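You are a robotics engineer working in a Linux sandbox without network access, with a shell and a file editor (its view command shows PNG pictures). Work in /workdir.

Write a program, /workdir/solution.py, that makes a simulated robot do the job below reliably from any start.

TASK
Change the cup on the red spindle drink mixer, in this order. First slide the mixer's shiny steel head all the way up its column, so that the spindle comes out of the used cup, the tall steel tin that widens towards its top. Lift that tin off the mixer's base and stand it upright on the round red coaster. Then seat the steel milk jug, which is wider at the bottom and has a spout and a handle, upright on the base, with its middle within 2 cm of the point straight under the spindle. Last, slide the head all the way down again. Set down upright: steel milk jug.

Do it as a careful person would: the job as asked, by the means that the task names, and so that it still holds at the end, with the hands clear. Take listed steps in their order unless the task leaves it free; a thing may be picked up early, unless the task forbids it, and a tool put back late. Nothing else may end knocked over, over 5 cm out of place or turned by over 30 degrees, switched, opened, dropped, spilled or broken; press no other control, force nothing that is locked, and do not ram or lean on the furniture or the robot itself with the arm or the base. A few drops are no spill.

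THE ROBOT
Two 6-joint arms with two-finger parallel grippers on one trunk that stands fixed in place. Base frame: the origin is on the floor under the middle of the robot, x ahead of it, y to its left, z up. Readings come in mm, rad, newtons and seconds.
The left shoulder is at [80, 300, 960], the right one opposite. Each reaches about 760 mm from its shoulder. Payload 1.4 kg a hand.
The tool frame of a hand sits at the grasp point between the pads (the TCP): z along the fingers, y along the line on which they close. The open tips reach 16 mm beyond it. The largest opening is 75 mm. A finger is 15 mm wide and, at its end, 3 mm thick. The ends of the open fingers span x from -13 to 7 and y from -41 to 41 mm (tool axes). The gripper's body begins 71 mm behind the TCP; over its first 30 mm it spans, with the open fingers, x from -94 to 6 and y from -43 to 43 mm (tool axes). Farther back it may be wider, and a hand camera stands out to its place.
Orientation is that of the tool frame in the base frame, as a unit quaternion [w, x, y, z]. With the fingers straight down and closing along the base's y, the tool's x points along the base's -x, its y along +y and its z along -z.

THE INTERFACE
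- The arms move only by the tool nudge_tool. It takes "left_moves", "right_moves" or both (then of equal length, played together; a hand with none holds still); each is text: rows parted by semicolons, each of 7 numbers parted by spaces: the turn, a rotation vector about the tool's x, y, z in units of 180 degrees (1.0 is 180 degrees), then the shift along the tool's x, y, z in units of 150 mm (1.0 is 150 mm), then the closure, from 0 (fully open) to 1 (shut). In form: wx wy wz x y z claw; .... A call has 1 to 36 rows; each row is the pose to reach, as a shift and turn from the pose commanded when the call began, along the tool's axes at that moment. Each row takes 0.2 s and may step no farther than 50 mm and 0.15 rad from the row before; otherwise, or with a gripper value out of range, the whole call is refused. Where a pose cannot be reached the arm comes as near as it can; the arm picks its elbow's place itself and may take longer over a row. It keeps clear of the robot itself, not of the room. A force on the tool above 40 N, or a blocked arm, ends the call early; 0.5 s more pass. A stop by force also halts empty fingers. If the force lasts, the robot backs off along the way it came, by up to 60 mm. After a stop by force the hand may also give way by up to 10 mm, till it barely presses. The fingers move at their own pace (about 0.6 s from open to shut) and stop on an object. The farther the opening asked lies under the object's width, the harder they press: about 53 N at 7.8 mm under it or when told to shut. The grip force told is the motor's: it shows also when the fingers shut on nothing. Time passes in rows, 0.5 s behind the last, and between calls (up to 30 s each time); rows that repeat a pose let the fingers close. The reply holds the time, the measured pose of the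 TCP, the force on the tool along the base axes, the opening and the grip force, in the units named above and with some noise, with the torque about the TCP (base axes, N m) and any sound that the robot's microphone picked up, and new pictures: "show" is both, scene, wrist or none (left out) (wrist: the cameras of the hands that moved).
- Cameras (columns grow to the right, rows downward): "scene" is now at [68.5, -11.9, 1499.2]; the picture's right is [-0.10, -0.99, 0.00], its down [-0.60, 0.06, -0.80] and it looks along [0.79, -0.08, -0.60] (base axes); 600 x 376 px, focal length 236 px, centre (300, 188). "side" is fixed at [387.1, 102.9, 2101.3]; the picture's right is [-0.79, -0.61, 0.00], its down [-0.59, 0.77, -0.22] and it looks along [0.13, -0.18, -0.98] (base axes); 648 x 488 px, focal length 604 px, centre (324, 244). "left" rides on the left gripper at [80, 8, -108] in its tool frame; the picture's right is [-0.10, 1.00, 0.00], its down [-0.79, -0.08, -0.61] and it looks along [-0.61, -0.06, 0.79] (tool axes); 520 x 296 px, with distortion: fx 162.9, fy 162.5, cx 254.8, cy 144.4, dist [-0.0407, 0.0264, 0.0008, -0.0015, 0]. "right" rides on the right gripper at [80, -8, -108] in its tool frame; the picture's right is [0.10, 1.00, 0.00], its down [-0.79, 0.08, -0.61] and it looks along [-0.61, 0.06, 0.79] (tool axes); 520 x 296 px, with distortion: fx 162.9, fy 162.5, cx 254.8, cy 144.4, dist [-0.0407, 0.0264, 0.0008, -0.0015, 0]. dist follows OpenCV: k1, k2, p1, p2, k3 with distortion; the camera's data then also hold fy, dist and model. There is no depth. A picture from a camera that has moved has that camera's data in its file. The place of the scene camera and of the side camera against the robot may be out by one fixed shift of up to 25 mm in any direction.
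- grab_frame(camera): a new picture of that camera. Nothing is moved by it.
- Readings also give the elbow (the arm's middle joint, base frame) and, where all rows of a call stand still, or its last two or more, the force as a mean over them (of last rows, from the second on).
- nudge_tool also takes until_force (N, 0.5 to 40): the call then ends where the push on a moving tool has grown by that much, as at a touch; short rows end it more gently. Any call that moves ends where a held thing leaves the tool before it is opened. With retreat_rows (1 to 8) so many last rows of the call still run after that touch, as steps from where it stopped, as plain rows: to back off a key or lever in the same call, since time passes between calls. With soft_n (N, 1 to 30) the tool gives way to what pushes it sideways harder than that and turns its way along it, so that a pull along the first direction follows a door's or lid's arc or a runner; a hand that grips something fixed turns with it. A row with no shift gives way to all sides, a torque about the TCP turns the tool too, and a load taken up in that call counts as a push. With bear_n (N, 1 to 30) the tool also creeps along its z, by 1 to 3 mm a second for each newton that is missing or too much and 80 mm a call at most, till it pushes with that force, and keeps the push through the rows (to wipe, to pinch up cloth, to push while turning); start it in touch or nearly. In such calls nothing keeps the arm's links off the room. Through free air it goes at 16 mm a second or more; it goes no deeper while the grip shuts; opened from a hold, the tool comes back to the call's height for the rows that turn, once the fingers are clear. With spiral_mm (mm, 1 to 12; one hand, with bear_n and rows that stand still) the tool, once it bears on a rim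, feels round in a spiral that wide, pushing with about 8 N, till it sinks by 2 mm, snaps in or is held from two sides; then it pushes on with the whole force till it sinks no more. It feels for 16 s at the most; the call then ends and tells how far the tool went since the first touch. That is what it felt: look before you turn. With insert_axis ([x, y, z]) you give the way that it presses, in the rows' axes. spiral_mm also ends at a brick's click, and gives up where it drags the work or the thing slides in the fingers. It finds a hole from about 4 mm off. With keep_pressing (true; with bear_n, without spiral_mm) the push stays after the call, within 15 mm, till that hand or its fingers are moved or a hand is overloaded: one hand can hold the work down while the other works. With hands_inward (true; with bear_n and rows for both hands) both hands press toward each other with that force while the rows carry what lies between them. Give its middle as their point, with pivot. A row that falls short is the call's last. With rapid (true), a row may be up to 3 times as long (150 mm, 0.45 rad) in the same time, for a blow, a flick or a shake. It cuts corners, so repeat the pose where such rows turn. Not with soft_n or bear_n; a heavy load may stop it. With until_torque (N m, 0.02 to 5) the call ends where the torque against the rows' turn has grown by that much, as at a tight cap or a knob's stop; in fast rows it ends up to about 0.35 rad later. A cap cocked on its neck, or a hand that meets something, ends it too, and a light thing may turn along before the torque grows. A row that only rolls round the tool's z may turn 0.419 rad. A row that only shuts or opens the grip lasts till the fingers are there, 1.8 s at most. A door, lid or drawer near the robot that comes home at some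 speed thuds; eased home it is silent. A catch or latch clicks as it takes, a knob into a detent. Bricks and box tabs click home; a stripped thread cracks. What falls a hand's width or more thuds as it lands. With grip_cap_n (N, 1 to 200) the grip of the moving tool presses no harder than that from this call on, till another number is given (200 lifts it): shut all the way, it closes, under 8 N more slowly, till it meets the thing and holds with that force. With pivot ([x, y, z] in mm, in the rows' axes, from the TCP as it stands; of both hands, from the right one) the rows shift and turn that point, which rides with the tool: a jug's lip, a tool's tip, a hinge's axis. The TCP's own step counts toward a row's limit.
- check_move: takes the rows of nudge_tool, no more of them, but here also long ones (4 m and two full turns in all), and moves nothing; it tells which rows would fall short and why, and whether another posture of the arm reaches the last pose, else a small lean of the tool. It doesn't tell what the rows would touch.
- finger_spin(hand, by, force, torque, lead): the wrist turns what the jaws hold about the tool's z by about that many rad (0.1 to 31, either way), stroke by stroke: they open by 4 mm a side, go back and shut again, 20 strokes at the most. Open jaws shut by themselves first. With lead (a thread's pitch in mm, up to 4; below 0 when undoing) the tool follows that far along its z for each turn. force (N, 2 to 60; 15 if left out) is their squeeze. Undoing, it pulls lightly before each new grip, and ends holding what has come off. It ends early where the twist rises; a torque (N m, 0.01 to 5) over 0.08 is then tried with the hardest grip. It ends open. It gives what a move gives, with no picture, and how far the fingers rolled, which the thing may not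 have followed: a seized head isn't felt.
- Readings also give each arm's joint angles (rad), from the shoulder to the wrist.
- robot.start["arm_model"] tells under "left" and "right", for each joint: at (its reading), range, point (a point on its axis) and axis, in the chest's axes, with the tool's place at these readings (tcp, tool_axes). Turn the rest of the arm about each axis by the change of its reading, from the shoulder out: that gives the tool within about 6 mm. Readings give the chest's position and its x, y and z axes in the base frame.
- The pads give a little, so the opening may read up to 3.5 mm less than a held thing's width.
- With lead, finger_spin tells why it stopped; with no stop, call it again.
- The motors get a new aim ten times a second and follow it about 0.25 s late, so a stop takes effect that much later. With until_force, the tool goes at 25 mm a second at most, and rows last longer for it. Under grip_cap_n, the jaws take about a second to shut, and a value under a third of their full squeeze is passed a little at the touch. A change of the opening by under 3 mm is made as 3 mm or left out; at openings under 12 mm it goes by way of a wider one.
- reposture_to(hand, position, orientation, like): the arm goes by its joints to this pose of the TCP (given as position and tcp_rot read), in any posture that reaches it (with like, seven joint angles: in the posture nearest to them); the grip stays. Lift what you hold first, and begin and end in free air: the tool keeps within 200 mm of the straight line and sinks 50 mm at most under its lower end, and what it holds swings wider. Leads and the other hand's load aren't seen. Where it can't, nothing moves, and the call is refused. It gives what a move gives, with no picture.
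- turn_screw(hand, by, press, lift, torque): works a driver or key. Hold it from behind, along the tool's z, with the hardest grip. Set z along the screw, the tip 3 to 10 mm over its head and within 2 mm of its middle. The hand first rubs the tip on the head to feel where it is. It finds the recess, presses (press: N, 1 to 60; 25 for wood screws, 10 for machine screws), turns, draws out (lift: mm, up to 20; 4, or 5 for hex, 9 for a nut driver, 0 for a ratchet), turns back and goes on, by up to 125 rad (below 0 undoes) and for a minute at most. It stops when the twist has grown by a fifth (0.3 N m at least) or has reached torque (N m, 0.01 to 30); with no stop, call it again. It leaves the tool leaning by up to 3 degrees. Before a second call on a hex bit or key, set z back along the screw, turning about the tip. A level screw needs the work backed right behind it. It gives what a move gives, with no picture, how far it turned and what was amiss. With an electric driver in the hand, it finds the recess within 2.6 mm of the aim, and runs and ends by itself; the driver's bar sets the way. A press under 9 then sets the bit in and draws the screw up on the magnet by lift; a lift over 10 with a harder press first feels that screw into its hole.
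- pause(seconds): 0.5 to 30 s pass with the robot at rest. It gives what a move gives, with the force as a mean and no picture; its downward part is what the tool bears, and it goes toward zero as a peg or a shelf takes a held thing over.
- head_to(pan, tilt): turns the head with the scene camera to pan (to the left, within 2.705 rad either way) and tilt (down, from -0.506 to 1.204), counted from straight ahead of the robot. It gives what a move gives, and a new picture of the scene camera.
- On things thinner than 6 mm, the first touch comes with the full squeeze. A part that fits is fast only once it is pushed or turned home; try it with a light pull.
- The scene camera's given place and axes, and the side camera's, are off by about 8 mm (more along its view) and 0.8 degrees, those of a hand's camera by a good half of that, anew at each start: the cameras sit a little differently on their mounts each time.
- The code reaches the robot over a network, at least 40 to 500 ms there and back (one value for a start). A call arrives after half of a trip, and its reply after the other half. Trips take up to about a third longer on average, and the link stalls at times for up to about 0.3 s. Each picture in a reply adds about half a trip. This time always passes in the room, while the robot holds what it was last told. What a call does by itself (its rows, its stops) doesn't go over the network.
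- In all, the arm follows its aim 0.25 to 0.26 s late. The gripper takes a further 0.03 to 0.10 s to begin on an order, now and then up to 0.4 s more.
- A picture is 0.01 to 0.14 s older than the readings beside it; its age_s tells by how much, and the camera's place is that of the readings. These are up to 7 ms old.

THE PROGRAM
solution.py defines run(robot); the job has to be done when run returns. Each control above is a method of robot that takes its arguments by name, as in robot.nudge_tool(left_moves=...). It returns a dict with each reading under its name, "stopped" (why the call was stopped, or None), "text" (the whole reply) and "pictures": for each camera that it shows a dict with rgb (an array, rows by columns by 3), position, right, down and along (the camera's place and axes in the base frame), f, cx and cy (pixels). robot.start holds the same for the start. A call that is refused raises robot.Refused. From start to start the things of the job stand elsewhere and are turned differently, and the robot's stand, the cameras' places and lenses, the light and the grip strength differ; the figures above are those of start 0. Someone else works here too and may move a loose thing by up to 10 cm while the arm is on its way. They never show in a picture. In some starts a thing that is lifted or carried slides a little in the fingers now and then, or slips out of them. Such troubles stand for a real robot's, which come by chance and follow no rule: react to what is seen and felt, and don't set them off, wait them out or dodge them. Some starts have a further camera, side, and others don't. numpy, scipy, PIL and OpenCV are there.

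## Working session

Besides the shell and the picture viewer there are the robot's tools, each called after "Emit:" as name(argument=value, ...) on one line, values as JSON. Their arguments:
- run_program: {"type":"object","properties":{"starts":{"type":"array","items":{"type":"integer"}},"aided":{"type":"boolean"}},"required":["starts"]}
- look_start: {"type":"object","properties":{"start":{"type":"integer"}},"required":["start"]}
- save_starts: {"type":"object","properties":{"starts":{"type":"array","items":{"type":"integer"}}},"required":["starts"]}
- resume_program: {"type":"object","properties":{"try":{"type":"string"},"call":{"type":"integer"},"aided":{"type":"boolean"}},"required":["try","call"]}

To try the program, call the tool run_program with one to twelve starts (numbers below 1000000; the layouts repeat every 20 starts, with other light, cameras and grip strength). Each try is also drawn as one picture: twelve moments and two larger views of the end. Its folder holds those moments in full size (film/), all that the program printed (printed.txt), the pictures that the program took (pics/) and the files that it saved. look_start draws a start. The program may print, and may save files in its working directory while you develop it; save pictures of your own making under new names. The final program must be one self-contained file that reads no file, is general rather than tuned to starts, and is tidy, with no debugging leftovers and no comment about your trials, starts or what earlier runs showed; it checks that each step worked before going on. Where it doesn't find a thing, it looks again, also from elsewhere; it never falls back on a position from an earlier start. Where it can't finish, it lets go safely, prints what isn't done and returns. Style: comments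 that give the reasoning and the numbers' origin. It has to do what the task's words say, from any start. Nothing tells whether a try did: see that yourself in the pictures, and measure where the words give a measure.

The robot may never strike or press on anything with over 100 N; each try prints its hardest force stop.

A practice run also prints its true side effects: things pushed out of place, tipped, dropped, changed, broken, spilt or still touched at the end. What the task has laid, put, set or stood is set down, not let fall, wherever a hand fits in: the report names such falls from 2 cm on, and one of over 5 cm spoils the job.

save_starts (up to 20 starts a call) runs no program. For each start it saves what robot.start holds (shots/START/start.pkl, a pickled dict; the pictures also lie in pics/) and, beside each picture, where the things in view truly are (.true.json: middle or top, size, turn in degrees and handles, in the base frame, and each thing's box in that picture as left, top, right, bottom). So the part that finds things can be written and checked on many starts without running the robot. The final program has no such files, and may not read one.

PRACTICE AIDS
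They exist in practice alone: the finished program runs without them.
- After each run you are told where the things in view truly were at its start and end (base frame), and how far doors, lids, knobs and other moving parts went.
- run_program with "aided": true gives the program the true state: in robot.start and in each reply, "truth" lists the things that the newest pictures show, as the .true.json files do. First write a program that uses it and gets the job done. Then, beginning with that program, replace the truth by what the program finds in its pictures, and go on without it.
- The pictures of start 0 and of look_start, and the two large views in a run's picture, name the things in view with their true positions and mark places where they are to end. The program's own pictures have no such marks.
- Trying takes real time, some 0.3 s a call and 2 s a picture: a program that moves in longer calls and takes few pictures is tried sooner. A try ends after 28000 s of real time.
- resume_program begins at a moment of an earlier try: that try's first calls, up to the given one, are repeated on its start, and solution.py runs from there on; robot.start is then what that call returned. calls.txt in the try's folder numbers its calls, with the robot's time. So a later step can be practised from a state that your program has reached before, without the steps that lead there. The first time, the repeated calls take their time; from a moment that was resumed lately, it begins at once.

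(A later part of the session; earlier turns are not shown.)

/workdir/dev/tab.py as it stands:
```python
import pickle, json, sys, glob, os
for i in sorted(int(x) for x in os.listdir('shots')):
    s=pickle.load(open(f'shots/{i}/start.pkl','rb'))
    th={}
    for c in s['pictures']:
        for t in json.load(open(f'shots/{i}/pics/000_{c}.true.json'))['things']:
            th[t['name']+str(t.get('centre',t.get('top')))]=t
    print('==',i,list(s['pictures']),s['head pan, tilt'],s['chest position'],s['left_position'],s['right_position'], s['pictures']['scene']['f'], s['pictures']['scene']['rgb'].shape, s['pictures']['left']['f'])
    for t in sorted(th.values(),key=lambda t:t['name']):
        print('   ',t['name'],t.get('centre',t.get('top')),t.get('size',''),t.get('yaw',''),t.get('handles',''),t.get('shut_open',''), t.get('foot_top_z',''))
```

```bash
cd /workdir; cat dev/lib0.py; cat dev/e3.py; cat dev/draw.py; cat dev/view.py; python3 dev/tab.py
```

```text
import numpy as np, pickle, cv2
from scipy.spatial.transform import Rotation as Rot
np.set_printoptions(precision=1,suppress=True)
def ori(yaw,pitch,roll=0):
    y,p=np.radians([yaw,pitch])
    z=np.array([np.cos(p)*np.cos(y),np.cos(p)*np.sin(y),-np.sin(p)]); yy=np.array([-np.sin(y),np.cos(y),0])
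    return np.c_[np.cross(yy,z),yy,z]@Rot.from_euler('z',roll,degrees=True).as_matrix()
class Bot:
    def __init__(s,robot):
        s.r=robot; s.last=robot.start; s.claw={'left':0.,'right':0.}; s.log=[robot.start]
    def pose(s,h):
        q=s.last[h+'_tcp_rot']
        return np.array(s.last[h+'_position'],float),Rot.from_quat([*q[1:],q[0]]).as_matrix()
    def keep(s,r):
        if 'left_position' in r: s.last=r
        s.log.append(r); return r
    def go(s,h,p=None,R=None,claw=None,step=30,rot=0.12,hold=1,**kw):
        p0,R0=s.pose(h)
        p=p0 if p is None else np.array(p,float); R=R0 if R is None else R
        if claw is not None: s.claw[h]=claw
        d=R0.T@(p-p0); w=Rot.from_matrix(R0.T@R).as_rotvec()
        n=int(max(1,np.ceil(np.linalg.norm(d)/step),np.ceil(np.linalg.norm(w)/rot)))
        rows=[np.r_[w*f/np.pi,d*f/150,s.claw[h]] for f in list(np.arange(1,n+1)/n)+[1]*hold]
        r=s.keep(s.r.nudge_tool(**{h+'_moves':';'.join(' '.join('%.5f'%v for v in x) for x in rows)},**kw))
        p1,R1=s.pose(h)
        print('%5.1f'%r['time_s'],h,'aim',p,'err',p1-p,'rot',np.degrees(Rot.from_matrix(R1@R.T).as_rotvec()),'F',r[h+'_contact_force'],'op',r[h+'_opening'],r[h+'_gripper_force'],r['stopped'] or '')
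        return r
    def pic(s,c):
        r=s.r.grab_frame(camera=c); s.log.append(r); return r['pictures'][c]
    def save(s):
        pickle.dump(s.log,open('log.pkl','wb'))
def thing(r,name):
    return [t for t in r['truth'] if t['name']==name][0]
def brief(r,h):
    return '%5.1f'%r['time_s']+' p '+str(r[h+'_position'])+' F '+str(r.get(h+'_mean force',r[h+'_contact_force']))+' T '+str(r[h+'_ft_torque'])+' q '+str(r[h+'_joint angles'])+' op %s %s '%(r[h+'_opening'],r[h+'_gripper_force'])+str(r['stopped'] or '')[:90]+' '.join(l for l in r['text'].split('\n') if 'sound' in l or 'hear' in l)
def rel(b,h,d,n=1,hold=2,w=(0,0,0),**kw):
    p0,R0=b.pose(h); d=R0.T@np.array(d,float); w=R0.T@np.radians(w)
    rows=[np.r_[w*f/np.pi,d*f/150,b.claw[h]] for f in list(np.arange(1,n+1)/n)+[1]*hold]
    r=b.keep(b.r.nudge_tool(**{h+'_moves':';'.join(' '.join('%.5f'%v for v in x) for x in rows)},**kw))
    print(brief(r,h)); return r
J=[0,1,3,4,5,6]
KP=np.array([80,80,80,10,10,10.])
class Kin:
    def __init__(s,m):
        s.at=np.array(m['at'])[J]; s.rng=np.array(m['range'])[J]
        s.pt=np.array(m['point'])[J]+[0,0,960]; s.ax=np.array(m['axis'])[J]; s.ax/=np.linalg.norm(s.ax,axis=1)[:,None]
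        s.p=np.array(m['tcp'])+[0,0,960]; s.R=Rot.from_matrix(np.array(m['tool_axes']).T).as_matrix()
    def fk(s,q,pts=False):
        R=np.eye(3); t=np.zeros(3); P=[];A=[]
        for i in range(6):
            P.append(R@s.pt[i]+t);A.append(R@s.ax[i])
            r=Rot.from_rotvec(s.ax[i]*(q[i]-s.at[i])).as_matrix()
            t=t+R@(s.pt[i]-r@s.pt[i]); R=R@r
        if pts: return R@s.p+t,R@s.R,np.array(P),np.array(A)
        return R@s.p+t,R@s.R
    def ik(s,p,R,q0=None):
        q=s.at.copy() if q0 is None else q0.copy()
        for k in range(100):
            pp,RR,P,A=s.fk(q,True)
            e=np.r_[p-pp,200*Rot.from_matrix(R@RR.T).as_rotvec()]
            if np.linalg.norm(e)<0.05: break
            Jm=np.vstack([np.cross(A,pp-P).T,200*A.T])
            dq=np.linalg.solve(Jm.T@Jm+100*np.eye(6),Jm.T@e)
            dq*=min(1,0.3/np.abs(dq).max())
            q=np.clip(q+dq,s.rng[:,0],s.rng[:,1])
        return q,np.linalg.norm(e)
    def lead(s,p,R,F,q0):
        q,e=s.ik(p,R,q0); pp,RR,P,A=s.fk(q,True)
        return s.fk(q+(np.cross(A,pp-P)@np.array(F,float))/1000/KP)
def play(b,h,cmd,poses,**kw):
    rows=[np.r_[Rot.from_matrix(cmd[1].T@R).as_rotvec()/np.pi,cmd[1].T@(p-cmd[0])/150,b.claw[h]] for p,R in poses]
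    r=b.keep(b.r.nudge_tool(**{h+'_moves':';'.join(' '.join('%.5f'%v for v in x) for x in rows)},**kw))
    print(brief(r,h)); return r
MODEL= {'left': {'at': [-0.00175, 0.4667, 0.0, 1.62787, 1.04336, 1.56451, -0.00576], 'range': [[-2.58309, 3.01942], [-1.53589, 2.05949], [0.0, 0.0], [0.03491, 3.05433], [-1.53589, 1.53589], [0.03491, 3.10669], [-2.05949, 2.05949]], 'point': [[60.0, 300.0, -40.9], [80.0, 300.0, 0.0], [80.0, 300.0, 0.0], [198.8, 300.2, 235.8], [441.0, 300.6, 165.2], [480.7, 300.7, 91.3], [441.4, 300.4, 55.9]], 'axis': [[0.0, 0.0, -1.0], [-0.0017, 1.0, 0.0], [0.0, 0.0, 0.0], [-0.0017, 1.0, 0.0], [-0.0017, 1.0, 0.0], [1.0, 0.0017, 0.0036], [-0.0036, 0.0063, 1.0]], 'slides': [False, False, False, False, False, False, False], 'tcp': [397.8, 299.8, -75.3], 'tool_axes': [[-1.0, 0.0041, -0.0036], [0.0041, 1.0, -0.0062], [0.0036, -0.0063, -1.0]]}, 'right': {'at': [0.00559, 0.4688, 0.0, 1.62787, 1.03707, 1.57184, -0.00419], 'range': [[-2.58309, 3.01942], [-1.53589, 2.05949], [0.0, 0.0], [0.03491, 3.05433], [-1.53589, 1.53589], [0.03491, 3.10669], [-2.05949, 2.05949]], 'point': [[60.0, -300.0, -40.9], [80.0, -299.9, 0.0], [80.0, -299.9, 0.0], [199.3, -299.2, 235.5], [441.3, -297.8, 164.4], [481.4, -297.6, 90.8], [442.1, -297.9, 55.1]], 'axis': [[0.0, 0.0, 1.0], [-0.0057, 1.0, 0.0], [0.0, 0.0, 0.0], [-0.0057, 1.0, 0.0], [-0.0057, 1.0, 0.0], [-1.0, -0.0057, -0.0079], [0.0079, -0.001, -1.0]], 'slides': [False, False, False, False, False, False, False], 'tcp': [399.2, -298.4, -76.2], 'tool_axes': [[-0.9999, -0.0098, -0.0079], [-0.0098, 1.0, -0.0011], [0.0079, -0.001, -1.0]]}}
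def run(robot):
    b=Bot(robot); b.claw['right']=1; k=Kin(MODEL['right'])
    def st(r): print('   head',thing(r,'mixer head')['now'],thing(r,'drink mixer')['centre'],thing(r,'drink mixer')['tilt'])
    try:
        q0=np.array(b.last['right_joint angles'])[J]
        p0,R0=k.fk(q0); cmd=(p0,R0); Z=np.array([0,0,1.])
        def push(F,d,fx=0):
            nonlocal cmd
            p,_=k.fk(np.array(b.last['right_joint angles'])[J])
            V=np.array([fx,0,1.])
            poses=[k.lead(p,R0,f*V,q0) for f in np.linspace(0,F,10)[1:]]
            if d: poses+=[k.lead(p+s*Z,R0,F*V,q0) for s in np.linspace(0,d,7)[1:]]
            poses+=poses[-1:]*4
            poses+=[k.lead(p+d*Z,R0,f*V,q0) for f in np.linspace(F,0,9)[1:]]
            r=play(b,'right',cmd,poses,show='scene'); st(r)
            cmd=k.fk(np.array(b.last['right_joint angles'])[J]) if r['stopped'] else poses[-1]
            return thing(r,'mixer head')['now']
        for F in (14,16,18,20,22,24):
            if push(F,0)>5: break
        push(F,40); push(F,40); push(F,40); push(F,20)
        for F in (-4,-7,-10,-13,-16,-19):
            if push(F,0)<110: break
        push(F,-60); push(F,-60)
    finally: b.save()
import sys,glob,pickle
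sys.path.insert(0,'/workdir/dev')
from cam import row,col,save,pose
def load(upto='99'):
    g={}
    exec(compile(''.join(open(f).read() for f in sorted(glob.glob('/workdir/src/*.py')) if f.split('/')[-1][:2]<=upto),'sol','exec'),g); return g
import numpy as np, cv2
np.set_printoptions(precision=1,suppress=True,linewidth=200)
def dots(v,Ps,sc=3,pad=15,flip=None,box=None):
    if not isinstance(Ps,list): Ps=[Ps]
    uv=np.concatenate([v.project(P.reshape(-1,3)) for P in Ps]); H,W=v.rgb.shape[:2]
    l,t=np.clip(uv.min(0)-pad,0,[W-20,H-20]).astype(int); r,b=np.clip(uv.max(0)+pad,[l+20,t+20],[W,H]).astype(int)
    if box: l,t,r,b=box
    im=cv2.resize(v.rgb[t:b,l:r],None,fx=sc,fy=sc,interpolation=cv2.INTER_CUBIC)
    im=(255*(im/255.)**0.75).astype(np.uint8)
    for P,c in zip(Ps,[(0,255,0),(0,255,255),(255,0,255),(255,255,0),(0,0,255)]*3):
        for u in (v.project(P.reshape(-1,3))+0.5-[l,t])*sc-0.5: cv2.circle(im,tuple(np.round(u*16).astype(int)),16,c,-1,cv2.LINE_AA,4)
    if flip is None: flip=v.dist.any()
    return im[::-1,::-1].copy() if flip else im
import sys, cv2, numpy as np, glob
# view.py out scale cols files...
sc=float(sys.argv[2]); cols=int(sys.argv[3])
ims=[]
for f in sys.argv[4:]:
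    im=cv2.imread(f)
    if 'left' in f.split('/')[-1] or 'right' in f.split('/')[-1]: im=im[::-1,::-1].copy()
    im=cv2.resize(im,None,fx=sc,fy=sc,interpolation=cv2.INTER_CUBIC)
    cv2.putText(im,f.split('/')[-1][:-4],(5,18),0,0.6,(0,255,255),1); ims.append(im)
h=max(i.shape[0] for i in ims); w=max(i.shape[1] for i in ims)
ims=[np.pad(i,((0,h-i.shape[0]),(0,w-i.shape[1]),(0,0))) for i in ims]
while len(ims)%cols: ims.append(np.zeros_like(ims[0]))
cv2.imwrite(sys.argv[1],np.vstack([np.hstack(ims[j:j+cols]) for j in range(0,len(ims),cols)]))
== 0 ['scene', 'right', 'left', 'side'] [-0.103, 0.649] [0.1, -0.1, 959.8] [397.3, 297.6, 884.6] [397.6, -299.9, 883.1] 235.8 (376, 600, 3) 162.9
    cork coaster [617.0, 191.0, 902.0] [100.0, 100.0, 5.0] 111.0   [900.0, 905.0]
    drink mixer [705.0, -140.0, 1116.0] [160.0, 210.0, 432.0] -90.0   [900.0, 1332.0]
    drink mixer base [670.0, -140.0, 920.0] [80.0, 80.0] -90.0   
    garnish drawer [692.0, 74.0, 751.0]   [[460.0, 75.0, 790.0]] [0.0, 400.0] 
    lime half [795.0, 125.0, 926.0] [52.0, 52.0, 29.0] 0.0   [912.0, 941.0]
    mixer head [684.0, -140.0, 1215.0]   [[600.0, -140.0, 1220.0]] [0.0, 120.0] 
    mixer spindle [670.0, -140.0, 1038.0]    [0.0, 360.0] 
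    mixing tin [670.0, -140.0, 985.0] [88.0, 84.0, 130.0] 0.0   [920.0, 1050.0]
    rocks glass [780.0, 260.0, 943.0] [80.0, 80.0, 85.0] 0.0   [900.0, 985.0]
    rocks glass [800.0, 480.0, 943.0] [80.0, 80.0, 85.0] 0.0   [900.0, 985.0]
    steel milk jug [534.0, 72.0, 955.0] [125.0, 86.0, 110.0] 0.0 [[595.0, 72.0, 970.0]]  [900.0, 1010.0]
== 1 ['scene', 'right', 'left', 'side'] [0.106, 0.644] [0.1, 0.1, 960.0] [396.7, 299.0, 884.9] [396.8, -298.3, 884.1] 240.2 (376, 600, 3) 162.9
    cork coaster [673.0, 238.0, 902.0] [100.0, 100.0, 5.0] -86.0   [900.0, 905.0]
    drink mixer [705.0, -190.0, 1116.0] [160.0, 210.0, 432.0] -90.0   [900.0, 1332.0]
    drink mixer base [670.0, -190.0, 920.0] [80.0, 80.0] -90.0   
    garnish drawer [692.0, 24.0, 751.0]   [[460.0, 25.0, 790.0]] [0.0, 400.0] 
    mixer head [684.0, -190.0, 1215.0]   [[600.0, -190.0, 1220.0]] [0.0, 120.0] 
    mixer spindle [670.0, -190.0, 1038.0]    [0.0, 360.0] 
    mixing tin [670.0, -190.0, 985.0] [88.0, 84.0, 130.0] 0.0   [920.0, 1050.0]
    rocks glass [780.0, 210.0, 943.0] [80.0, 80.0, 85.0] 0.0   [900.0, 985.0]
    rocks glass [800.0, 430.0, 943.0] [80.0, 80.0, 85.0] 0.0   [900.0, 985.0]
    steel milk jug [531.0, 51.0, 955.0] [125.0, 86.0, 110.0] 0.0 [[592.0, 51.0, 970.0]]  [900.0, 1010.0]
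== 2 ['scene', 'right', 'left', 'side'] [0.054, 0.759] [0.1, 0.2, 959.9] [307.1, 297.7, 885.6] [307.7, -300.0, 884.6] 292.7 (376, 600, 3) 162.9
    cork coaster [493.0, 143.0, 902.0] [100.0, 100.0, 5.0] 9.0   [900.0, 905.0]
    drink mixer [655.0, -190.0, 1116.0] [160.0, 210.0, 432.0] -90.0   [900.0, 1332.0]
    drink mixer base [620.0, -190.0, 920.0] [80.0, 80.0] -90.0   
    mixer head [634.0, -190.0, 1215.0]   [[550.0, -190.0, 1220.0]] [0.0, 120.0] 
    mixer speed knob [710.0, -245.0, 933.0]   [[710.0, -245.0, 939.0]] [0.0, 120.0] 
    mixer spindle [620.0, -190.0, 1038.0]    [0.0, 360.0] 
    mixing tin [620.0, -190.0, 985.0] [88.0, 84.0, 130.0] 0.0   [920.0, 1050.0]
    rocks glass [730.0, 210.0, 943.0] [80.0, 80.0, 85.0] 0.0   [900.0, 985.0]
    steel milk jug [551.0, 13.0, 955.0] [125.0, 86.0, 110.0] 0.0 [[612.0, 13.0, 970.0]]  [900.0, 1010.0]
== 3 ['scene', 'right', 'left', 'side'] [-0.162, 0.737] [0.0, -0.0, 959.9] [398.4, 298.2, 885.0] [396.1, -298.1, 884.2] 248.9 (376, 600, 3) 162.9
    cork coaster [535.0, 252.0, 902.0] [100.0, 100.0, 5.0] -80.0   [900.0, 905.0]
    drink mixer [705.0, -240.0, 1116.0] [160.0, 210.0, 432.0] -90.0   [900.0, 1332.0]
    drink mixer base [670.0, -240.0, 920.0] [80.0, 80.0] -90.0   
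    garnish drawer [692.0, -26.0, 751.0]   [[460.0, -25.0, 790.0]] [0.0, 400.0] 
    mixer head [684.0, -240.0, 1215.0]   [[600.0, -240.0, 1220.0]] [0.0, 120.0] 
    mixer speed knob [760.0, -295.0, 933.0]   [[760.0, -295.0, 939.0]] [0.0, 120.0] 
    mixer spindle [670.0, -240.0, 1038.0]    [0.0, 360.0] 
    mixing tin [670.0, -240.0, 985.0] [88.0, 84.0, 130.0] 0.0   [920.0, 1050.0]
    rocks glass [780.0, 160.0, 943.0] [80.0, 80.0, 85.0] 0.0   [900.0, 985.0]
    rocks glass [800.0, 380.0, 943.0] [80.0, 80.0, 85.0] 0.0   [900.0, 985.0]
    steel milk jug [594.0, 44.0, 955.0] [125.0, 86.0, 110.0] 0.0 [[655.0, 44.0, 970.0]]  [900.0, 1010.0]
== 4 ['scene', 'right', 'left', 'side'] [0.009, 0.674] [-0.0, -0.2, 960.0] [399.2, 298.0, 885.3] [398.1, -299.6, 884.3] 282.3 (376, 600, 3) 162.9
    cork coaster [549.0, 314.0, 902.0] [100.0, 100.0, 5.0] 12.0   [900.0, 905.0]
    drink mixer [705.0, -190.0, 1116.0] [160.0, 210.0, 432.0] -90.0   [900.0, 1332.0]
    drink mixer base [670.0, -190.0, 920.0] [80.0, 80.0] -90.0   
    garnish drawer [692.0, 24.0, 751.0]   [[460.0, 25.0, 790.0]] [0.0, 400.0] 
    mixer head [684.0, -190.0, 1215.0]   [[600.0, -190.0, 1220.0]] [0.0, 120.0] 
    mixer spindle [670.0, -190.0, 1038.0]    [0.0, 360.0] 
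    mixing tin [670.0, -190.0, 985.0] [88.0, 84.0, 130.0] 0.0   [920.0, 1050.0]
    rocks glass [780.0, 210.0, 943.0] [80.0, 80.0, 85.0] 0.0   [900.0, 985.0]
    rocks glass [800.0, 430.0, 943.0] [80.0, 80.0, 85.0] 0.0   [900.0, 985.0]
    steel milk jug [531.0, 86.0, 955.0] [125.0, 86.0, 110.0] 0.0 [[592.0, 86.0, 970.0]]  [900.0, 1010.0]
== 5 ['scene', 'right', 'left', 'side'] [-0.054, 0.618] [-0.1, -0.0, 960.2] [397.4, 298.0, 885.3] [397.8, -298.0, 884.3] 263.3 (376, 600, 3) 162.9
    cork coaster [541.0, 278.0, 902.0] [100.0, 100.0, 5.0] 52.0   [900.0, 905.0]
    drink mixer [705.0, -190.0, 1116.0] [160.0, 210.0, 432.0] -90.0   [900.0, 1332.0]
    drink mixer base [670.0, -190.0, 920.0] [80.0, 80.0] -90.0   
    garnish drawer [692.0, 24.0, 751.0]   [[460.0, 25.0, 790.0]] [0.0, 400.0] 
    mixer head [684.0, -190.0, 1215.0]   [[600.0, -190.0, 1220.0]] [0.0, 120.0] 
    mixer speed knob [760.0, -245.0, 933.0]   [[760.0, -245.0, 939.0]] [0.0, 120.0] 
    mixer spindle [670.0, -190.0, 1038.0]    [0.0, 360.0] 
    mixing tin [670.0, -190.0, 985.0] [88.0, 84.0, 130.0] 0.0   [920.0, 1050.0]
    rocks glass [780.0, 210.0, 943.0] [80.0, 80.0, 85.0] 0.0   [900.0, 985.0]
    rocks glass [800.0, 430.0, 943.0] [80.0, 80.0, 85.0] 0.0   [900.0, 985.0]
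    steel milk jug [603.0, 101.0, 955.0] [125.0, 86.0, 110.0] 0.0 [[664.0, 101.0, 970.0]]  [900.0, 1010.0]
== 6 ['scene', 'right', 'left', 'side'] [-0.108, 0.691] [-0.0, 0.2, 960.1] [397.7, 297.4, 885.5] [398.2, -299.9, 884.3] 233.0 (376, 600, 3) 162.9
    cork coaster [558.0, 318.0, 902.0] [100.0, 100.0, 5.0] -104.0   [900.0, 905.0]
    drink mixer [705.0, -190.0, 1116.0] [160.0, 210.0, 432.0] -90.0   [900.0, 1332.0]
    drink mixer base [670.0, -190.0, 920.0] [80.0, 80.0] -90.0   
    garnish drawer [692.0, 24.0, 751.0]   [[460.0, 25.0, 790.0]] [0.0, 400.0] 
    mixer head [684.0, -190.0, 1215.0]   [[600.0, -190.0, 1220.0]] [0.0, 120.0] 
    mixer speed knob [760.0, -245.0, 933.0]   [[760.0, -245.0, 939.0]] [0.0, 120.0] 
    mixer spindle [670.0, -190.0, 1038.0]    [0.0, 360.0] 
    mixing tin [670.0, -190.0, 985.0] [88.0, 84.0, 130.0] 0.0   [920.0, 1050.0]
    rocks glass [780.0, 210.0, 943.0] [80.0, 80.0, 85.0] 0.0   [900.0, 985.0]
    rocks glass [800.0, 430.0, 943.0] [80.0, 80.0, 85.0] 0.0   [900.0, 985.0]
    steel milk jug [564.0, 10.0, 955.0] [125.0, 86.0, 110.0] 0.0 [[625.0, 10.0, 970.0]]  [900.0, 1010.0]
== 7 ['scene', 'right', 'left', 'side'] [-0.04, 0.646] [0.1, -0.0, 960.2] [397.9, 299.8, 884.7] [399.2, -298.4, 883.7] 260.9 (376, 600, 3) 162.9
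    cork coaster [596.0, 265.0, 902.0] [100.0, 100.0, 5.0] 166.0   [900.0, 905.0]
    drink mixer [705.0, -190.0, 1116.0] [160.0, 210.0, 432.0] -90.0   [900.0, 1332.0]
    drink mixer base [670.0, -190.0, 920.0] [80.0, 80.0] -90.0   
    garnish drawer [692.0, 24.0, 751.0]   [[460.0, 25.0, 790.0]] [0.0, 400.0] 
    mixer head [684.0, -190.0, 1215.0]   [[600.0, -190.0, 1220.0]] [0.0, 120.0] 
    mixer speed knob [760.0, -245.0, 933.0]   [[760.0, -245.0, 939.0]] [0.0, 120.0] 
    mixer spindle [670.0, -190.0, 1038.0]    [0.0, 360.0] 
    mixing tin [670.0, -190.0, 985.0] [88.0, 84.0, 130.0] 0.0   [920.0, 1050.0]
    rocks glass [780.0, 210.0, 943.0] [80.0, 80.0, 85.0] 0.0   [900.0, 985.0]
    rocks glass [800.0, 430.0, 943.0] [80.0, 80.0, 85.0] 0.0   [900.0, 985.0]
    steel milk jug [615.0, 88.0, 955.0] [125.0, 86.0, 110.0] 0.0 [[676.0, 88.0, 970.0]]  [900.0, 1010.0]
== 8 ['scene', 'right', 'left', 'side'] [0.136, 0.625] [-0.1, 0.0, 959.8] [396.4, 297.4, 884.7] [397.1, -299.6, 884.4] 281.8 (376, 600, 3) 162.9
    cork coaster [625.0, 294.0, 902.0] [100.0, 100.0, 5.0] -165.0   [900.0, 905.0]
    drink mixer [705.0, -140.0, 1116.0] [160.0, 210.0, 432.0] -90.0   [900.0, 1332.0]
    drink mixer base [670.0, -140.0, 920.0] [80.0, 80.0] -90.0   
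    garnish drawer [692.0, 74.0, 751.0]   [[460.0, 75.0, 790.0]] [0.0, 400.0] 
    lime half [795.0, 125.0, 926.0] [52.0, 52.0, 29.0] 0.0   [912.0, 941.0]
    mixer head [684.0, -140.0, 1215.0]   [[600.0, -140.0, 1220.0]] [0.0, 120.0] 
    mixer speed knob [760.0, -195.0, 933.0]   [[760.0, -195.0, 939.0]] [0.0, 120.0] 
    mixer spindle [670.0, -140.0, 1038.0]    [0.0, 360.0] 
    mixing tin [670.0, -140.0, 985.0] [88.0, 84.0, 130.0] 0.0   [920.0, 1050.0]
    rocks glass [780.0, 260.0, 943.0] [80.0, 80.0, 85.0] 0.0   [900.0, 985.0]
    rocks glass [800.0, 480.0, 943.0] [80.0, 80.0, 85.0] 0.0   [900.0, 985.0]
    steel milk jug [620.0, 46.0, 955.0] [125.0, 86.0, 110.0] 0.0 [[681.0, 46.0, 970.0]]  [900.0, 1010.0]
== 9 ['scene', 'right', 'left', 'side'] [0.113, 0.553] [-0.1, -0.0, 960.2] [399.2, 297.5, 884.3] [398.7, -299.9, 883.9] 263.6 (376, 600, 3) 162.9
    cork coaster [664.0, 266.0, 902.0] [100.0, 100.0, 5.0] -95.0   [900.0, 905.0]
    drink mixer [705.0, -240.0, 1116.0] [160.0, 210.0, 432.0] -90.0   [900.0, 1332.0]
    drink mixer base [670.0, -240.0, 920.0] [80.0, 80.0] -90.0   
    garnish drawer [692.0, -26.0, 751.0]   [[460.0, -25.0, 790.0]] [0.0, 400.0] 
    mixer head [684.0, -240.0, 1215.0]   [[600.0, -240.0, 1220.0]] [0.0, 120.0] 
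    mixer spindle [670.0, -240.0, 1038.0]    [0.0, 360.0] 
    mixing tin [670.0, -240.0, 985.0] [88.0, 84.0, 130.0] 0.0   [920.0, 1050.0]
    rocks glass [780.0, 160.0, 943.0] [80.0, 80.0, 85.0] 0.0   [900.0, 985.0]
    rocks glass [800.0, 380.0, 943.0] [80.0, 80.0, 85.0] 0.0   [900.0, 985.0]
    steel milk jug [577.0, -35.0, 955.0] [125.0, 86.0, 110.0] 0.0 [[638.0, -35.0, 970.0]]  [900.0, 1010.0]
== 10 ['scene', 'right', 'left', 'side'] [0.003, 0.703] [-0.1, 0.0, 960.1] [396.9, 298.8, 885.1] [397.9, -298.9, 884.3] 277.9 (376, 600, 3) 162.9
    cork coaster [578.0, 238.0, 902.0] [100.0, 100.0, 5.0] -142.0   [900.0, 905.0]
    drink mixer [705.0, -290.0, 1116.0] [160.0, 210.0, 432.0] -90.0   [900.0, 1332.0]
    drink mixer base [670.0, -290.0, 920.0] [80.0, 80.0] -90.0   
    garnish drawer [692.0, -76.0, 751.0]   [[460.0, -75.0, 790.0]] [0.0, 400.0] 
    lime half [795.0, -100.0, 926.0] [52.0, 52.0, 29.0] 0.0   [912.0, 941.0]
    mixer head [684.0, -290.0, 1215.0]   [[600.0, -290.0, 1220.0]] [0.0, 120.0] 
    mixer spindle [670.0, -290.0, 1038.0]    [0.0, 360.0] 
    mixing tin [670.0, -290.0, 985.0] [88.0, 84.0, 130.0] 0.0   [920.0, 1050.0]
    rocks glass [800.0, 330.0, 943.0] [80.0, 80.0, 85.0] 0.0   [900.0, 985.0]
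    rocks glass [780.0, 110.0, 943.0] [80.0, 80.0, 85.0] 0.0   [900.0, 985.0]
    steel milk jug [601.0, -137.0, 955.0] [125.0, 86.0, 110.0] 0.0 [[662.0, -137.0, 970.0]]  [900.0, 1010.0]
== 11 ['scene', 'right', 'left', 'side'] [-0.154, 0.634] [-0.1, -0.1, 959.9] [396.6, 297.6, 894.4] [399.9, -296.7, 889.0] 260.7 (376, 600, 3) 162.9
    cork coaster [708.0, 167.0, 902.0] [100.0, 100.0, 5.0] -86.0   [900.0, 905.0]
    drink mixer [755.0, -240.0, 1116.0] [160.0, 210.0, 432.0] -90.0   [900.0, 1332.0]
    drink mixer base [720.0, -240.0, 920.0] [80.0, 80.0] -90.0   
    mixer head [734.0, -240.0, 1215.0]   [[650.0, -240.0, 1220.0]] [0.0, 120.0] 
    mixer speed knob [810.0, -295.0, 933.0]   [[810.0, -295.0, 939.0]] [0.0, 120.0] 
    mixer spindle [720.0, -240.0, 1038.0]    [0.0, 360.0] 
    mixing tin [720.0, -240.0, 985.0] [88.0, 84.0, 130.0] 0.0   [920.0, 1050.0]
    steel milk jug [570.0, -65.0, 955.0] [125.0, 86.0, 110.0] 0.0 [[631.0, -65.0, 970.0]]  [900.0, 1010.0]
== 12 ['scene', 'right', 'left', 'side'] [-0.201, 0.696] [-0.1, 0.1, 960.0] [307.1, 299.5, 885.0] [309.0, -299.6, 885.2] 230.7 (376, 600, 3) 162.9
    cork coaster [472.0, 216.0, 902.0] [100.0, 100.0, 5.0] -17.0   [900.0, 905.0]
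    drink mixer [655.0, -190.0, 1116.0] [160.0, 210.0, 432.0] -90.0   [900.0, 1332.0]
    drink mixer base [620.0, -190.0, 920.0] [80.0, 80.0] -90.0   
    mixer head [634.0, -190.0, 1215.0]   [[550.0, -190.0, 1220.0]] [0.0, 120.0] 
    mixer spindle [620.0, -190.0, 1038.0]    [0.0, 360.0] 
    mixing tin [620.0, -190.0, 985.0] [88.0, 84.0, 130.0] 0.0   [920.0, 1050.0]
    rocks glass [730.0, 210.0, 943.0] [80.0, 80.0, 85.0] 0.0   [900.0, 985.0]
    steel milk jug [547.0, -28.0, 955.0] [125.0, 86.0, 110.0] 0.0 [[608.0, -28.0, 970.0]]  [900.0, 1010.0]
== 13 ['scene', 'right', 'left', 'side'] [0.028, 0.703] [-0.0, 0.1, 960.1] [398.7, 302.0, 886.5] [394.4, -296.7, 885.1] 258.9 (376, 600, 3) 162.9
    cork coaster [535.0, 203.0, 902.0] [100.0, 100.0, 5.0] 24.0   [900.0, 905.0]
    drink mixer [705.0, -290.0, 1116.0] [160.0, 210.0, 432.0] -90.0   [900.0, 1332.0]
    drink mixer base [670.0, -290.0, 920.0] [80.0, 80.0] -90.0   
    garnish drawer [692.0, -76.0, 751.0]   [[460.0, -75.0, 790.0]] [0.0, 400.0] 
    lime half [795.0, -100.0, 926.0] [52.0, 52.0, 29.0] 0.0   [912.0, 941.0]
    mixer head [684.0, -290.0, 1215.0]   [[600.0, -290.0, 1220.0]] [0.0, 120.0] 
    mixer speed knob [760.0, -345.0, 933.0]   [[760.0, -345.0, 939.0]] [0.0, 120.0] 
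    mixer spindle [670.0, -290.0, 1038.0]    [0.0, 360.0] 
    mixing tin [670.0, -290.0, 985.0] [88.0, 84.0, 130.0] 0.0   [920.0, 1050.0]
    rocks glass [800.0, 330.0, 943.0] [80.0, 80.0, 85.0] 0.0   [900.0, 985.0]
    rocks glass [780.0, 110.0, 943.0] [80.0, 80.0, 85.0] 0.0   [900.0, 985.0]
    steel milk jug [641.0, -43.0, 955.0] [125.0, 86.0, 110.0] 0.0 [[702.0, -43.0, 970.0]]  [900.0, 1010.0]
== 14 ['scene', 'right', 'left', 'side'] [-0.124, 0.648] [-0.0, 0.1, 960.0] [398.5, 297.5, 885.7] [393.6, -296.8, 884.7] 247.7 (376, 600, 3) 162.9
    cork coaster [607.0, 223.0, 902.0] [100.0, 100.0, 5.0] -49.0   [900.0, 905.0]
    drink mixer [755.0, -190.0, 1116.0] [160.0, 210.0, 432.0] -90.0   [900.0, 1332.0]
    drink mixer base [720.0, -190.0, 920.0] [80.0, 80.0] -90.0   
    mixer head [734.0, -190.0, 1215.0]   [[650.0, -190.0, 1220.0]] [0.0, 120.0] 
    mixer speed knob [810.0, -245.0, 933.0]   [[810.0, -245.0, 939.0]] [0.0, 120.0] 
    mixer spindle [720.0, -190.0, 1038.0]    [0.0, 360.0] 
    mixing tin [720.0, -190.0, 985.0] [88.0, 84.0, 130.0] 0.0   [920.0, 1050.0]
    rocks glass [830.0, 210.0, 943.0] [80.0, 80.0, 85.0] 0.0   [900.0, 985.0]
    steel milk jug [584.0, 67.0, 955.0] [125.0, 86.0, 110.0] 0.0 [[645.0, 67.0, 970.0]]  [900.0, 1010.0]
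== 15 ['scene', 'right', 'left', 'side'] [-0.138, 0.545] [-0.1, -0.0, 960.1] [394.2, 298.9, 891.8] [398.2, -298.2, 884.1] 237.9 (376, 600, 3) 162.9
    cork coaster [550.0, 237.0, 902.0] [100.0, 100.0, 5.0] -57.0   [900.0, 905.0]
    drink mixer [705.0, -190.0, 1116.0] [160.0, 210.0, 432.0] -90.0   [900.0, 1332.0]
    drink mixer base [670.0, -190.0, 920.0] [80.0, 80.0] -90.0   
    garnish drawer [692.0, 24.0, 751.0]   [[460.0, 25.0, 790.0]] [0.0, 400.0] 
    mixer head [684.0, -190.0, 1215.0]   [[600.0, -190.0, 1220.0]] [0.0, 120.0] 
    mixer speed knob [760.0, -245.0, 933.0]   [[760.0, -245.0, 939.0]] [0.0, 120.0] 
    mixer spindle [670.0, -190.0, 1038.0]    [0.0, 360.0] 
    mixing tin [670.0, -190.0, 985.0] [88.0, 84.0, 130.0] 0.0   [920.0, 1050.0]
    rocks glass [780.0, 210.0, 943.0] [80.0, 80.0, 85.0] 0.0   [900.0, 985.0]
    rocks glass [800.0, 430.0, 943.0] [80.0, 80.0, 85.0] 0.0   [900.0, 985.0]
    steel milk jug [615.0, 71.0, 955.0] [125.0, 86.0, 110.0] 0.0 [[676.0, 71.0, 970.0]]  [900.0, 1010.0]
== 16 ['scene', 'right', 'left', 'side'] [-0.145, 0.539] [-0.0, 0.0, 960.0] [397.2, 298.8, 885.2] [397.8, -299.0, 884.4] 305.9 (376, 600, 3) 162.9
    cork coaster [588.0, 240.0, 902.0] [100.0, 100.0, 5.0] 40.0   [900.0, 905.0]
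    drink mixer [755.0, -240.0, 1116.0] [160.0, 210.0, 432.0] -90.0   [900.0, 1332.0]
    drink mixer base [720.0, -240.0, 920.0] [80.0, 80.0] -90.0   
    mixer head [734.0, -240.0, 1215.0]   [[650.0, -240.0, 1220.0]] [0.0, 120.0] 
    mixer spindle [720.0, -240.0, 1038.0]    [0.0, 360.0] 
    mixing tin [720.0, -240.0, 985.0] [88.0, 84.0, 130.0] 0.0   [920.0, 1050.0]
    steel milk jug [619.0, 11.0, 955.0] [125.0, 86.0, 110.0] 0.0 [[680.0, 11.0, 970.0]]  [900.0, 1010.0]
== 17 ['scene', 'right', 'left', 'side'] [-0.119, 0.63] [0.1, 0.0, 960.0] [303.4, 297.8, 891.8] [307.0, -300.2, 884.4] 281.7 (376, 600, 3) 162.9
    cork coaster [518.0, 156.0, 902.0] [100.0, 100.0, 5.0] 23.0   [900.0, 905.0]
    drink mixer [655.0, -190.0, 1116.0] [160.0, 210.0, 432.0] -90.0   [900.0, 1332.0]
    drink mixer base [620.0, -190.0, 920.0] [80.0, 80.0] -90.0   
    mixer head [634.0, -190.0, 1215.0]   [[550.0, -190.0, 1220.0]] [0.0, 120.0] 
    mixer speed knob [710.0, -245.0, 933.0]   [[710.0, -245.0, 939.0]] [0.0, 120.0] 
    mixer spindle [620.0, -190.0, 1038.0]    [0.0, 360.0] 
    mixing tin [620.0, -190.0, 985.0] [88.0, 84.0, 130.0] 0.0   [920.0, 1050.0]
    rocks glass [730.0, 210.0, 943.0] [80.0, 80.0, 85.0] 0.0   [900.0, 985.0]
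    steel milk jug [601.0, -30.0, 955.0] [125.0, 86.0, 110.0] 0.0 [[662.0, -30.0, 970.0]]  [900.0, 1010.0]
== 18 ['scene', 'right', 'left', 'side'] [-0.093, 0.63] [0.1, -0.1, 960.0] [397.3, 297.3, 885.1] [397.0, -299.3, 884.2] 228.1 (376, 600, 3) 162.9
    cork coaster [681.0, 168.0, 902.0] [100.0, 100.0, 5.0] 32.0   [900.0, 905.0]
    drink mixer [755.0, -240.0, 1116.0] [160.0, 210.0, 432.0] -90.0   [900.0, 1332.0]
    drink mixer base [720.0, -240.0, 920.0] [80.0, 80.0] -90.0   
    mixer head [734.0, -240.0, 1215.0]   [[650.0, -240.0, 1220.0]] [0.0, 120.0] 
    mixer spindle [720.0, -240.0, 1038.0]    [0.0, 360.0] 
    mixing tin [720.0, -240.0, 985.0] [88.0, 84.0, 130.0] 0.0   [920.0, 1050.0]
    steel milk jug [624.0, -14.0, 955.0] [125.0, 86.0, 110.0] 0.0 [[685.0, -14.0, 970.0]]  [900.0, 1010.0]
== 19 ['scene', 'right', 'left', 'side'] [-0.12, 0.731] [0.0, -0.1, 960.0] [398.2, 297.3, 884.8] [396.4, -300.1, 884.1] 241.0 (376, 600, 3) 162.9
    cork coaster [522.0, 323.0, 902.0] [100.0, 100.0, 5.0] 78.0   [900.0, 905.0]
    drink mixer [705.0, -190.0, 1116.0] [160.0, 210.0, 432.0] -90.0   [900.0, 1332.0]
    drink mixer base [670.0, -190.0, 920.0] [80.0, 80.0] -90.0   
    garnish drawer [692.0, 24.0, 751.0]   [[460.0, 25.0, 790.0]] [0.0, 400.0] 
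    mixer head [684.0, -190.0, 1215.0]   [[600.0, -190.0, 1220.0]] [0.0, 120.0] 
    mixer speed knob [760.0, -245.0, 933.0]   [[760.0, -245.0, 939.0]] [0.0, 120.0] 
    mixer spindle [670.0, -190.0, 1038.0]    [0.0, 360.0] 
    mixing tin [670.0, -190.0, 985.0] [88.0, 84.0, 130.0] 0.0   [920.0, 1050.0]
    rocks glass [780.0, 210.0, 943.0] [80.0, 80.0, 85.0] 0.0   [900.0, 985.0]
    rocks glass [800.0, 430.0, 943.0] [80.0, 80.0, 85.0] 0.0   [900.0, 985.0]
    steel milk jug [622.0, 95.0, 955.0] [125.0, 86.0, 110.0] 0.0 [[683.0, 95.0, 970.0]]  [900.0, 1010.0]
```

```bash
cd /workdir; ls runs/009_start7 runs/003_start7 runs/003_start7/pics runs/00[24]_start7/pics; cat dev/e1.py; cat dev/e2.py; cat dev/cam.py; cat runs/003_start7/printed.txt | cut -c1-220
```

```text
runs/002_start7/pics:
000_left.json
000_left.png
000_right.json
000_right.png
000_scene.json
000_scene.png
000_side.json
000_side.png
007_right.json
007_right.png
007_scene.json
007_scene.png
008_right.json
008_right.png
008_scene.json
008_scene.png
010_right.json
010_right.png
011_left.json
011_left.png
013_right.json
013_right.png
013_scene.json
013_scene.png
014_right.json
014_right.png
014_scene.json
014_scene.png
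016_right.json
016_right.png
017_right.json
017_right.png
017_scene.json
017_scene.png
018_right.json
018_right.png
019_left.json
019_left.png
019_scene.json
019_scene.png

runs/003_start7:
calls.txt
film
film.png
log.pkl
pics
printed.txt
solution.py

runs/003_start7/pics:
000_left.json
000_left.png
000_right.json
000_right.png
000_scene.json
000_scene.png
000_side.json
000_side.png
007_left.json
007_left.png
008_right.json
008_right.png
011_left.json
011_left.png
013_right.json
013_right.png
017_right.json
017_right.png
019_right.json
019_right.png
020_right.json
020_right.png
022_right.json
022_right.png
022_scene.json
022_scene.png
024_scene.json
024_scene.png
026_scene.json
026_scene.png
028_scene.json
028_scene.png
030_scene.json
030_scene.png
031_left.json
031_left.png
032_right.json
032_right.png
032_scene.json
032_scene.png
033_right.json
033_right.png
033_scene.json
033_scene.png
036_scene.json
036_scene.png

runs/004_start7/pics:
023_right.json
023_right.png
023_scene.json
023_scene.png
024_scene.json
024_scene.png
025_scene.json
025_scene.png
026_scene.json
026_scene.png
027_scene.json
027_scene.png
028_scene.json
028_scene.png
029_scene.json
029_scene.png
030_scene.json
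030_scene.png

runs/009_start7:
calls.txt
film
film.png
log.pkl
pics
printed.txt
solution.py
def run(robot):
    b=Bot(robot)
    print(robot.start['truth'] if 'truth' in robot.start else robot.start.keys())
    try:
        for h,sg in (('left',1),('right',-1)):
            b.go(h,[370,300*sg,1050],ori(0,70))
        # hands look at each other
        b.go('left',[380,120,1100],ori(-30,10))
        b.go('left',[380,120,1100],ori(-30,10))
        b.go('right',[340,-130,1100],ori(60,30))
        b.go('right',[340,-130,1100],ori(60,30),show='both')
        b.go('right',[330,-40,1100],ori(65,25),show='both')
        b.go('left',[380,120,1100],ori(-30,10),claw=1,hold=4)
        b.pic('right'); b.pic('left')
        b.go('left',[420,250,1100],ori(0,20),claw=0)
        b.go('right',[400,-190,1080],ori(10,25),show='both')
        b.go('right',[520,-190,1060],ori(0,25),show='both')
        b.go('right',[520,-190,1060],ori(0,25))
        b.go('right',[520,-190,1060],ori(0,25),show='wrist')
        b.go('right',[480,-190,1220],ori(0,-10,90),show='both')
        b.go('right',[480,-190,1220],ori(0,-10,90),show='wrist')
        b.go('left',[470,130,1060],ori(-25,35),show='both')
        print(b.last['text'])
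    finally: b.save()
def run(robot):
    b=Bot(robot)
    H=np.array(thing(robot.start,'mixer head')['handles'][0])
    try:
        for h,sg in (('left',1),('right',-1)):
            b.go(h,[370,300*sg,1050],ori(0,70))
        b.go('left',[400,130,1130],ori(-70,40))
        b.go('right',[470,-70,1130],ori(20,0))
        b.go('right',[470,-70,1130],ori(20,0),claw=1,hold=3)
        b.pic('left'); b.pic('right')
        b.go('right',[460,-70,1090],ori(20,0),claw=1,hold=3)
        b.pic('left')
        b.go('right',[460,-70,1090],ori(20,0),claw=0.5,hold=3)
        b.pic('right')
        b.go('left',[400,200,1130],ori(-45,20))
        R=ori(0,-5,90)
        b.go('right',H+[-100,0,0],R,claw=0)
        b.go('right',H+[-100,0,0],R,show='wrist')
        b.go('right',H+[-40,0,0],R)
        b.go('right',H+[-40,0,0],R,show='wrist')
        b.go('right',H+[-3,0,0],R,until_force=10,show='wrist')
        b.go('right',claw=1,hold=3,show='both')
        for i in range(8):
            p,_=b.pose('right')
            r=b.go('right',p+[0,0,20],R,step=10,hold=2,until_force=25)
            b.pic('scene'); print(thing(b.log[-1],'mixer head')['now'],thing(b.log[-1],'drink mixer'), [l for l in r['text'].split('\n') if 'sound' in l or 'hear' in l])
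            if r['stopped']: print(r['text']); break
        b.pic('left')
        b.go('right',claw=0.3,hold=3,show='both')
        p,_=b.pose('right')
        b.go('right',p+[-80,0,0],R,show='both')
        robot.pause(seconds=5)
        b.pic('scene'); print(thing(b.log[-1],'mixer head')['now'])
    finally: b.save()
import numpy as np, cv2, pickle
from scipy.spatial.transform import Rotation as Rot
np.set_printoptions(precision=1,suppress=True)
def axes(c): return np.array([c['right'],c['down'],c['along']],float)
def K(c): return np.array([[c['f'],0,c['cx']],[0,c.get('fy',c['f']),c['cy']],[0,0,1.]])
def proj(c,P):
    X=(np.atleast_2d(P)-c['position'])@axes(c).T
    return cv2.projectPoints(X.astype(float),np.zeros(3),np.zeros(3),K(c),np.array(c.get('dist',np.zeros(5)),float))[0][:,0]
def ray(c,uv):
    n=cv2.undistortPoints(np.array(uv,float).reshape(-1,1,2),K(c),np.array(c.get('dist',np.zeros(5)),float))[:,0]
    return np.c_[n,np.ones(len(n))]@axes(c)
def pose(r,h):
    q=r[h+'_tcp_rot']; return np.array(r[h+'_position'],float),Rot.from_quat([*q[1:],q[0]]).as_matrix()
def zoom(c,box,sc,polys=(),flip=False):
    l,t,r,b=box
    im=cv2.resize(c['rgb'][t:b,l:r],None,fx=sc,fy=sc,interpolation=cv2.INTER_CUBIC)
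    im=(255*(im/255.)**0.7).astype(np.uint8)
    for P,col in polys:
        uv=(proj(c,P)+0.0-[l,t])*sc
        cv2.polylines(im,[np.round(uv*16).astype(np.int32)],False,col,1,cv2.LINE_AA,4)
    return im[::-1,::-1].copy() if flip else im
def circ(x,y,z,r,n=48):
    a=np.linspace(0,2*np.pi,n); return np.c_[x+r*np.cos(a),y+r*np.sin(a),z+0*a]
def row(ims):
    h=max(i.shape[0] for i in ims)
    return np.hstack([np.pad(i,((0,h-i.shape[0]),(0,4),(0,0))) for i in ims])
def col(ims):
    w=max(i.shape[1] for i in ims)
    return np.vstack([np.pad(i,((0,4),(0,w-i.shape[1]),(0,0))) for i in ims])
def save(f,im): cv2.imwrite(f,im[...,::-1])
  2.1 left aim [ 370.  300. 1050.] err [ 2.1 -0.3 -3.4] rot [ 0.   0.7 -0.2] F [1.1, -0.3, -1.3] op 74.9 0.0 
  4.2 right aim [ 370. -300. 1050.] err [-0.5  0.3 -3.4] rot [-0.1  0.7  0.1] F [-0.2, 0.8, -1.6] op 74.9 0.1 
  7.2 left aim [ 400.  130. 1130.] err [-2.9  3.   4. ] rot [ 0.1 -0.9  0.6] F [-3.2, 1.1, -3.6] op 74.9 0.2 
 10.3 right aim [ 470.  -70. 1130.] err [-1.  -3.2 10.1] rot [ 0.6 -0.8 -0. ] F [1.3, -0.6, 4.1] op 74.9 0.0 
 11.8 right aim [ 470.  -70. 1130.] err [ 0.4  0.4 -0.3] rot [-0.1 -0.1 -0.1] F [0.4, -0.5, 1.0] op 0.0 42.4 
 14.0 right aim [ 460.  -70. 1090.] err [-0.2  2.  -0.8] rot [ 0.1 -0.1  0.1] F [0.7, -0.6, 2.0] op 0.0 41.7 
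 15.7 right aim [ 460.  -70. 1090.] err [ 0.3  1.  -1.1] rot [0. 0. 0.] F [0.4, 0.3, 1.4] op 37.8 0.0 
 17.9 left aim [ 400.  200. 1130.] err [ 1.6 -3.9 -1.4] rot [ 0.1  0.4 -0.5] F [3.3, -0.7, 3.4] op 74.9 0.0 
 21.5 right aim [ 500. -190. 1220.] err [ 2.   1.4 -7.9] rot [-0.6  0.8  0.4] F [0.2, 2.3, -1.5] op 74.9 0.1 
 22.6 right aim [ 500. -190. 1220.] err [ 0.4 -0.4 -2. ] rot [-0.1  0.2  0.2] F [-0.1, 0.7, -2.2] op 74.9 0.2 
 24.0 right aim [ 560. -190. 1220.] err [-5.5 -1.7 10.3] rot [ 0.2 -1.  -0.5] F [-4.4, -0.3, -2.0] op 74.9 0.0 
 25.0 right aim [ 560. -190. 1220.] err [ 1.3  0.3 -3. ] rot [ 0.   0.4 -0.1] F [-3.6, -0.1, -0.3] op 74.9 0.1 
 27.6 right aim [ 597. -190. 1220.] err [-6.2  1.2  3.8] rot [ 0.  -0.3 -0.1] F [-1.0, 1.0, 1.4] op 74.9 0.1 stopped in row 3 (right hand): the force on the tool changed by as much as was asked; the commanded pose now li
 29.4 right aim [ 590.8 -188.8 1223.8] err [-4.5  1.1 21.5] rot [ 1.1 -4.   0.3] F [0.0, -0.7, 0.9] op 9.0 58.5 stopped in row 3 (right hand): the held thing left the tool; the commanded pose is now the measured one
 31.4 right aim [ 586.3 -187.7 1265.3] err [  2.9   1.3 -19.8] rot [0.2 2.8 0.4] F [-0.9, -1.5, -5.6] op 9.0 59.2 
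0.1 {'name': 'drink mixer', 'centre': [705.0, -190.0, 1116.0], 'size': [160.0, 210.0, 432.0], 'yaw': -90.0, 'tilt': 0, 'foot_top_z': [900.0, 1332.0]} []
 33.6 right aim [ 589.2 -186.4 1265.5] err [  1.4   0.3 -19.8] rot [-0.1  4.3  0.3] F [-7.8, -2.7, -7.5] op 9.0 59.1 
0.1 {'name': 'drink mixer', 'centre': [705.0, -190.0, 1116.0], 'size': [160.0, 210.0, 432.0], 'yaw': -90.0, 'tilt': 0, 'foot_top_z': [900.0, 1332.0]} []
 35.7 right aim [ 590.6 -186.1 1265.7] err [  0.3   0.2 -19.5] rot [-0.3  4.2 -0. ] F [-8.3, -2.1, -7.1] op 9.0 59.0 
0.1 {'name': 'drink mixer', 'centre': [705.0, -190.0, 1116.0], 'size': [160.0, 210.0, 432.0], 'yaw': -90.0, 'tilt': 0, 'foot_top_z': [900.0, 1332.0]} []
 38.4 right aim [ 590.9 -185.9 1266.2] err [  0.3  -0.7 -22.3] rot [ 0.1  4.8 -0.1] F [-2.5, -1.5, -1.1] op 9.0 59.0 stopped in row 5 (right hand): the arm was blocked; the commanded pose is now the measured one
-0.0 {'name': 'drink mixer', 'centre': [705.0, -190.0, 1116.0], 'size': [160.0, 210.0, 432.0], 'yaw': -90.0, 'tilt': 0, 'foot_top_z': [900.0, 1332.0]} []
time_s: 38.4
left_position: [401.1, 195.3, 1127.9]
left_tcp_rot: [0.525, 0.318, 0.758, -0.223]
left_contact_force: [1.0, -0.3, 1.0]
left_mean force: [-0.29, 0.55, 0.21]
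left_ft_torque: [0.01, 0.02, -0.04]
left_opening: 74.9
left_gripper_force: 0.1
left_joint angles: [0.016, -0.342, 0.0, 1.941, 0.457, 0.85, -0.332]
left_elbow: [-9.0, 300.8, 1208.8]
right_position: [591.2, -186.6, 1243.9]
right_tcp_rot: [0.501, 0.5, 0.498, 0.501]
right_contact_force: [-2.5, -1.5, -1.1]
right_mean force: [-7.49, -1.93, -7.06]
right_ft_torque: [0.16, -0.09, 0.0]
right_opening: 9.0
right_gripper_force: 59.0
right_joint angles: [0.188, 0.098, 0.0, 1.635, -0.168, 1.761, 1.573]
right_elbow: [104.8, -291.2, 1223.1]
right joints allow a turn about the tool's z of: [0.349, -3.491]
chest position: [-0.0, -0.0, 960.2]
chest axes: [[1.0, 0.0, 0.0001], [0.0, 1.0, 0.0001], [-0.0001, -0.0001, 1.0]]
head pan, tilt: [-0.04, 0.646]
stops so far: 1
stopped in row 5 (right hand): the arm was blocked; the commanded pose is now the measured one
 40.8 right aim [ 591.2 -186.6 1243.9] err [-0.1 -0.2 -6.3] rot [-0.9  0.9 -0. ] F [-4.5, -1.4, 0.4] op 52.6 0.1 
 42.4 right aim [ 511.1 -186.8 1237.6] err [4.1 0.8 4.1] rot [ 0.6 -2.1 -0.1] F [3.3, 0.2, 2.5] op 52.6 0.0 
-0.0
```

View /workdir/start0/pics/000_scene.png

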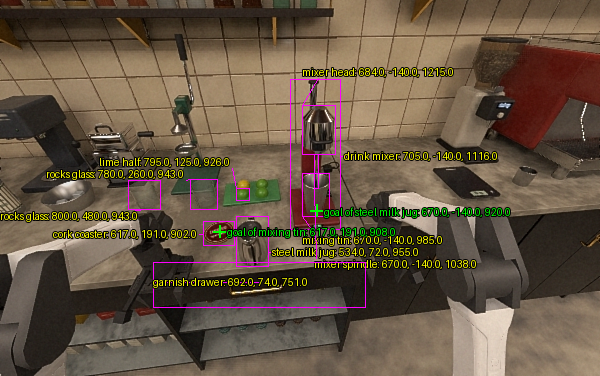

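```bash
cd /workdir; python3 dev/view.py dev/a.png 1.5 2 runs/002_start7/pics/013_right.png runs/002_start7/pics/016_right.png runs/002_start7/pics/017_right.png runs/002_start7/pics/019_left.png runs/003_start7/pics/017_right.png runs/003_start7/pics/019_right.png; cat runs/002_start7/calls.txt | cut -c1-150
```

```text
1 2.1 s nudge_tool
2 4.2 s nudge_tool
3 7.1 s nudge_tool
4 8.1 s nudge_tool
5 11.2 s nudge_tool
6 12.3 s nudge_tool
7 14.0 s nudge_tool
8 15.9 s nudge_tool
9 16.0 s grab_frame
10 16.3 s grab_frame
11 18.2 s nudge_tool
12 20.9 s nudge_tool
13 23.0 s nudge_tool
14 24.3 s nudge_tool
15 25.3 s nudge_tool
16 29.1 s nudge_tool
17 30.4 s nudge_tool
18 32.3 s nudge_tool
```

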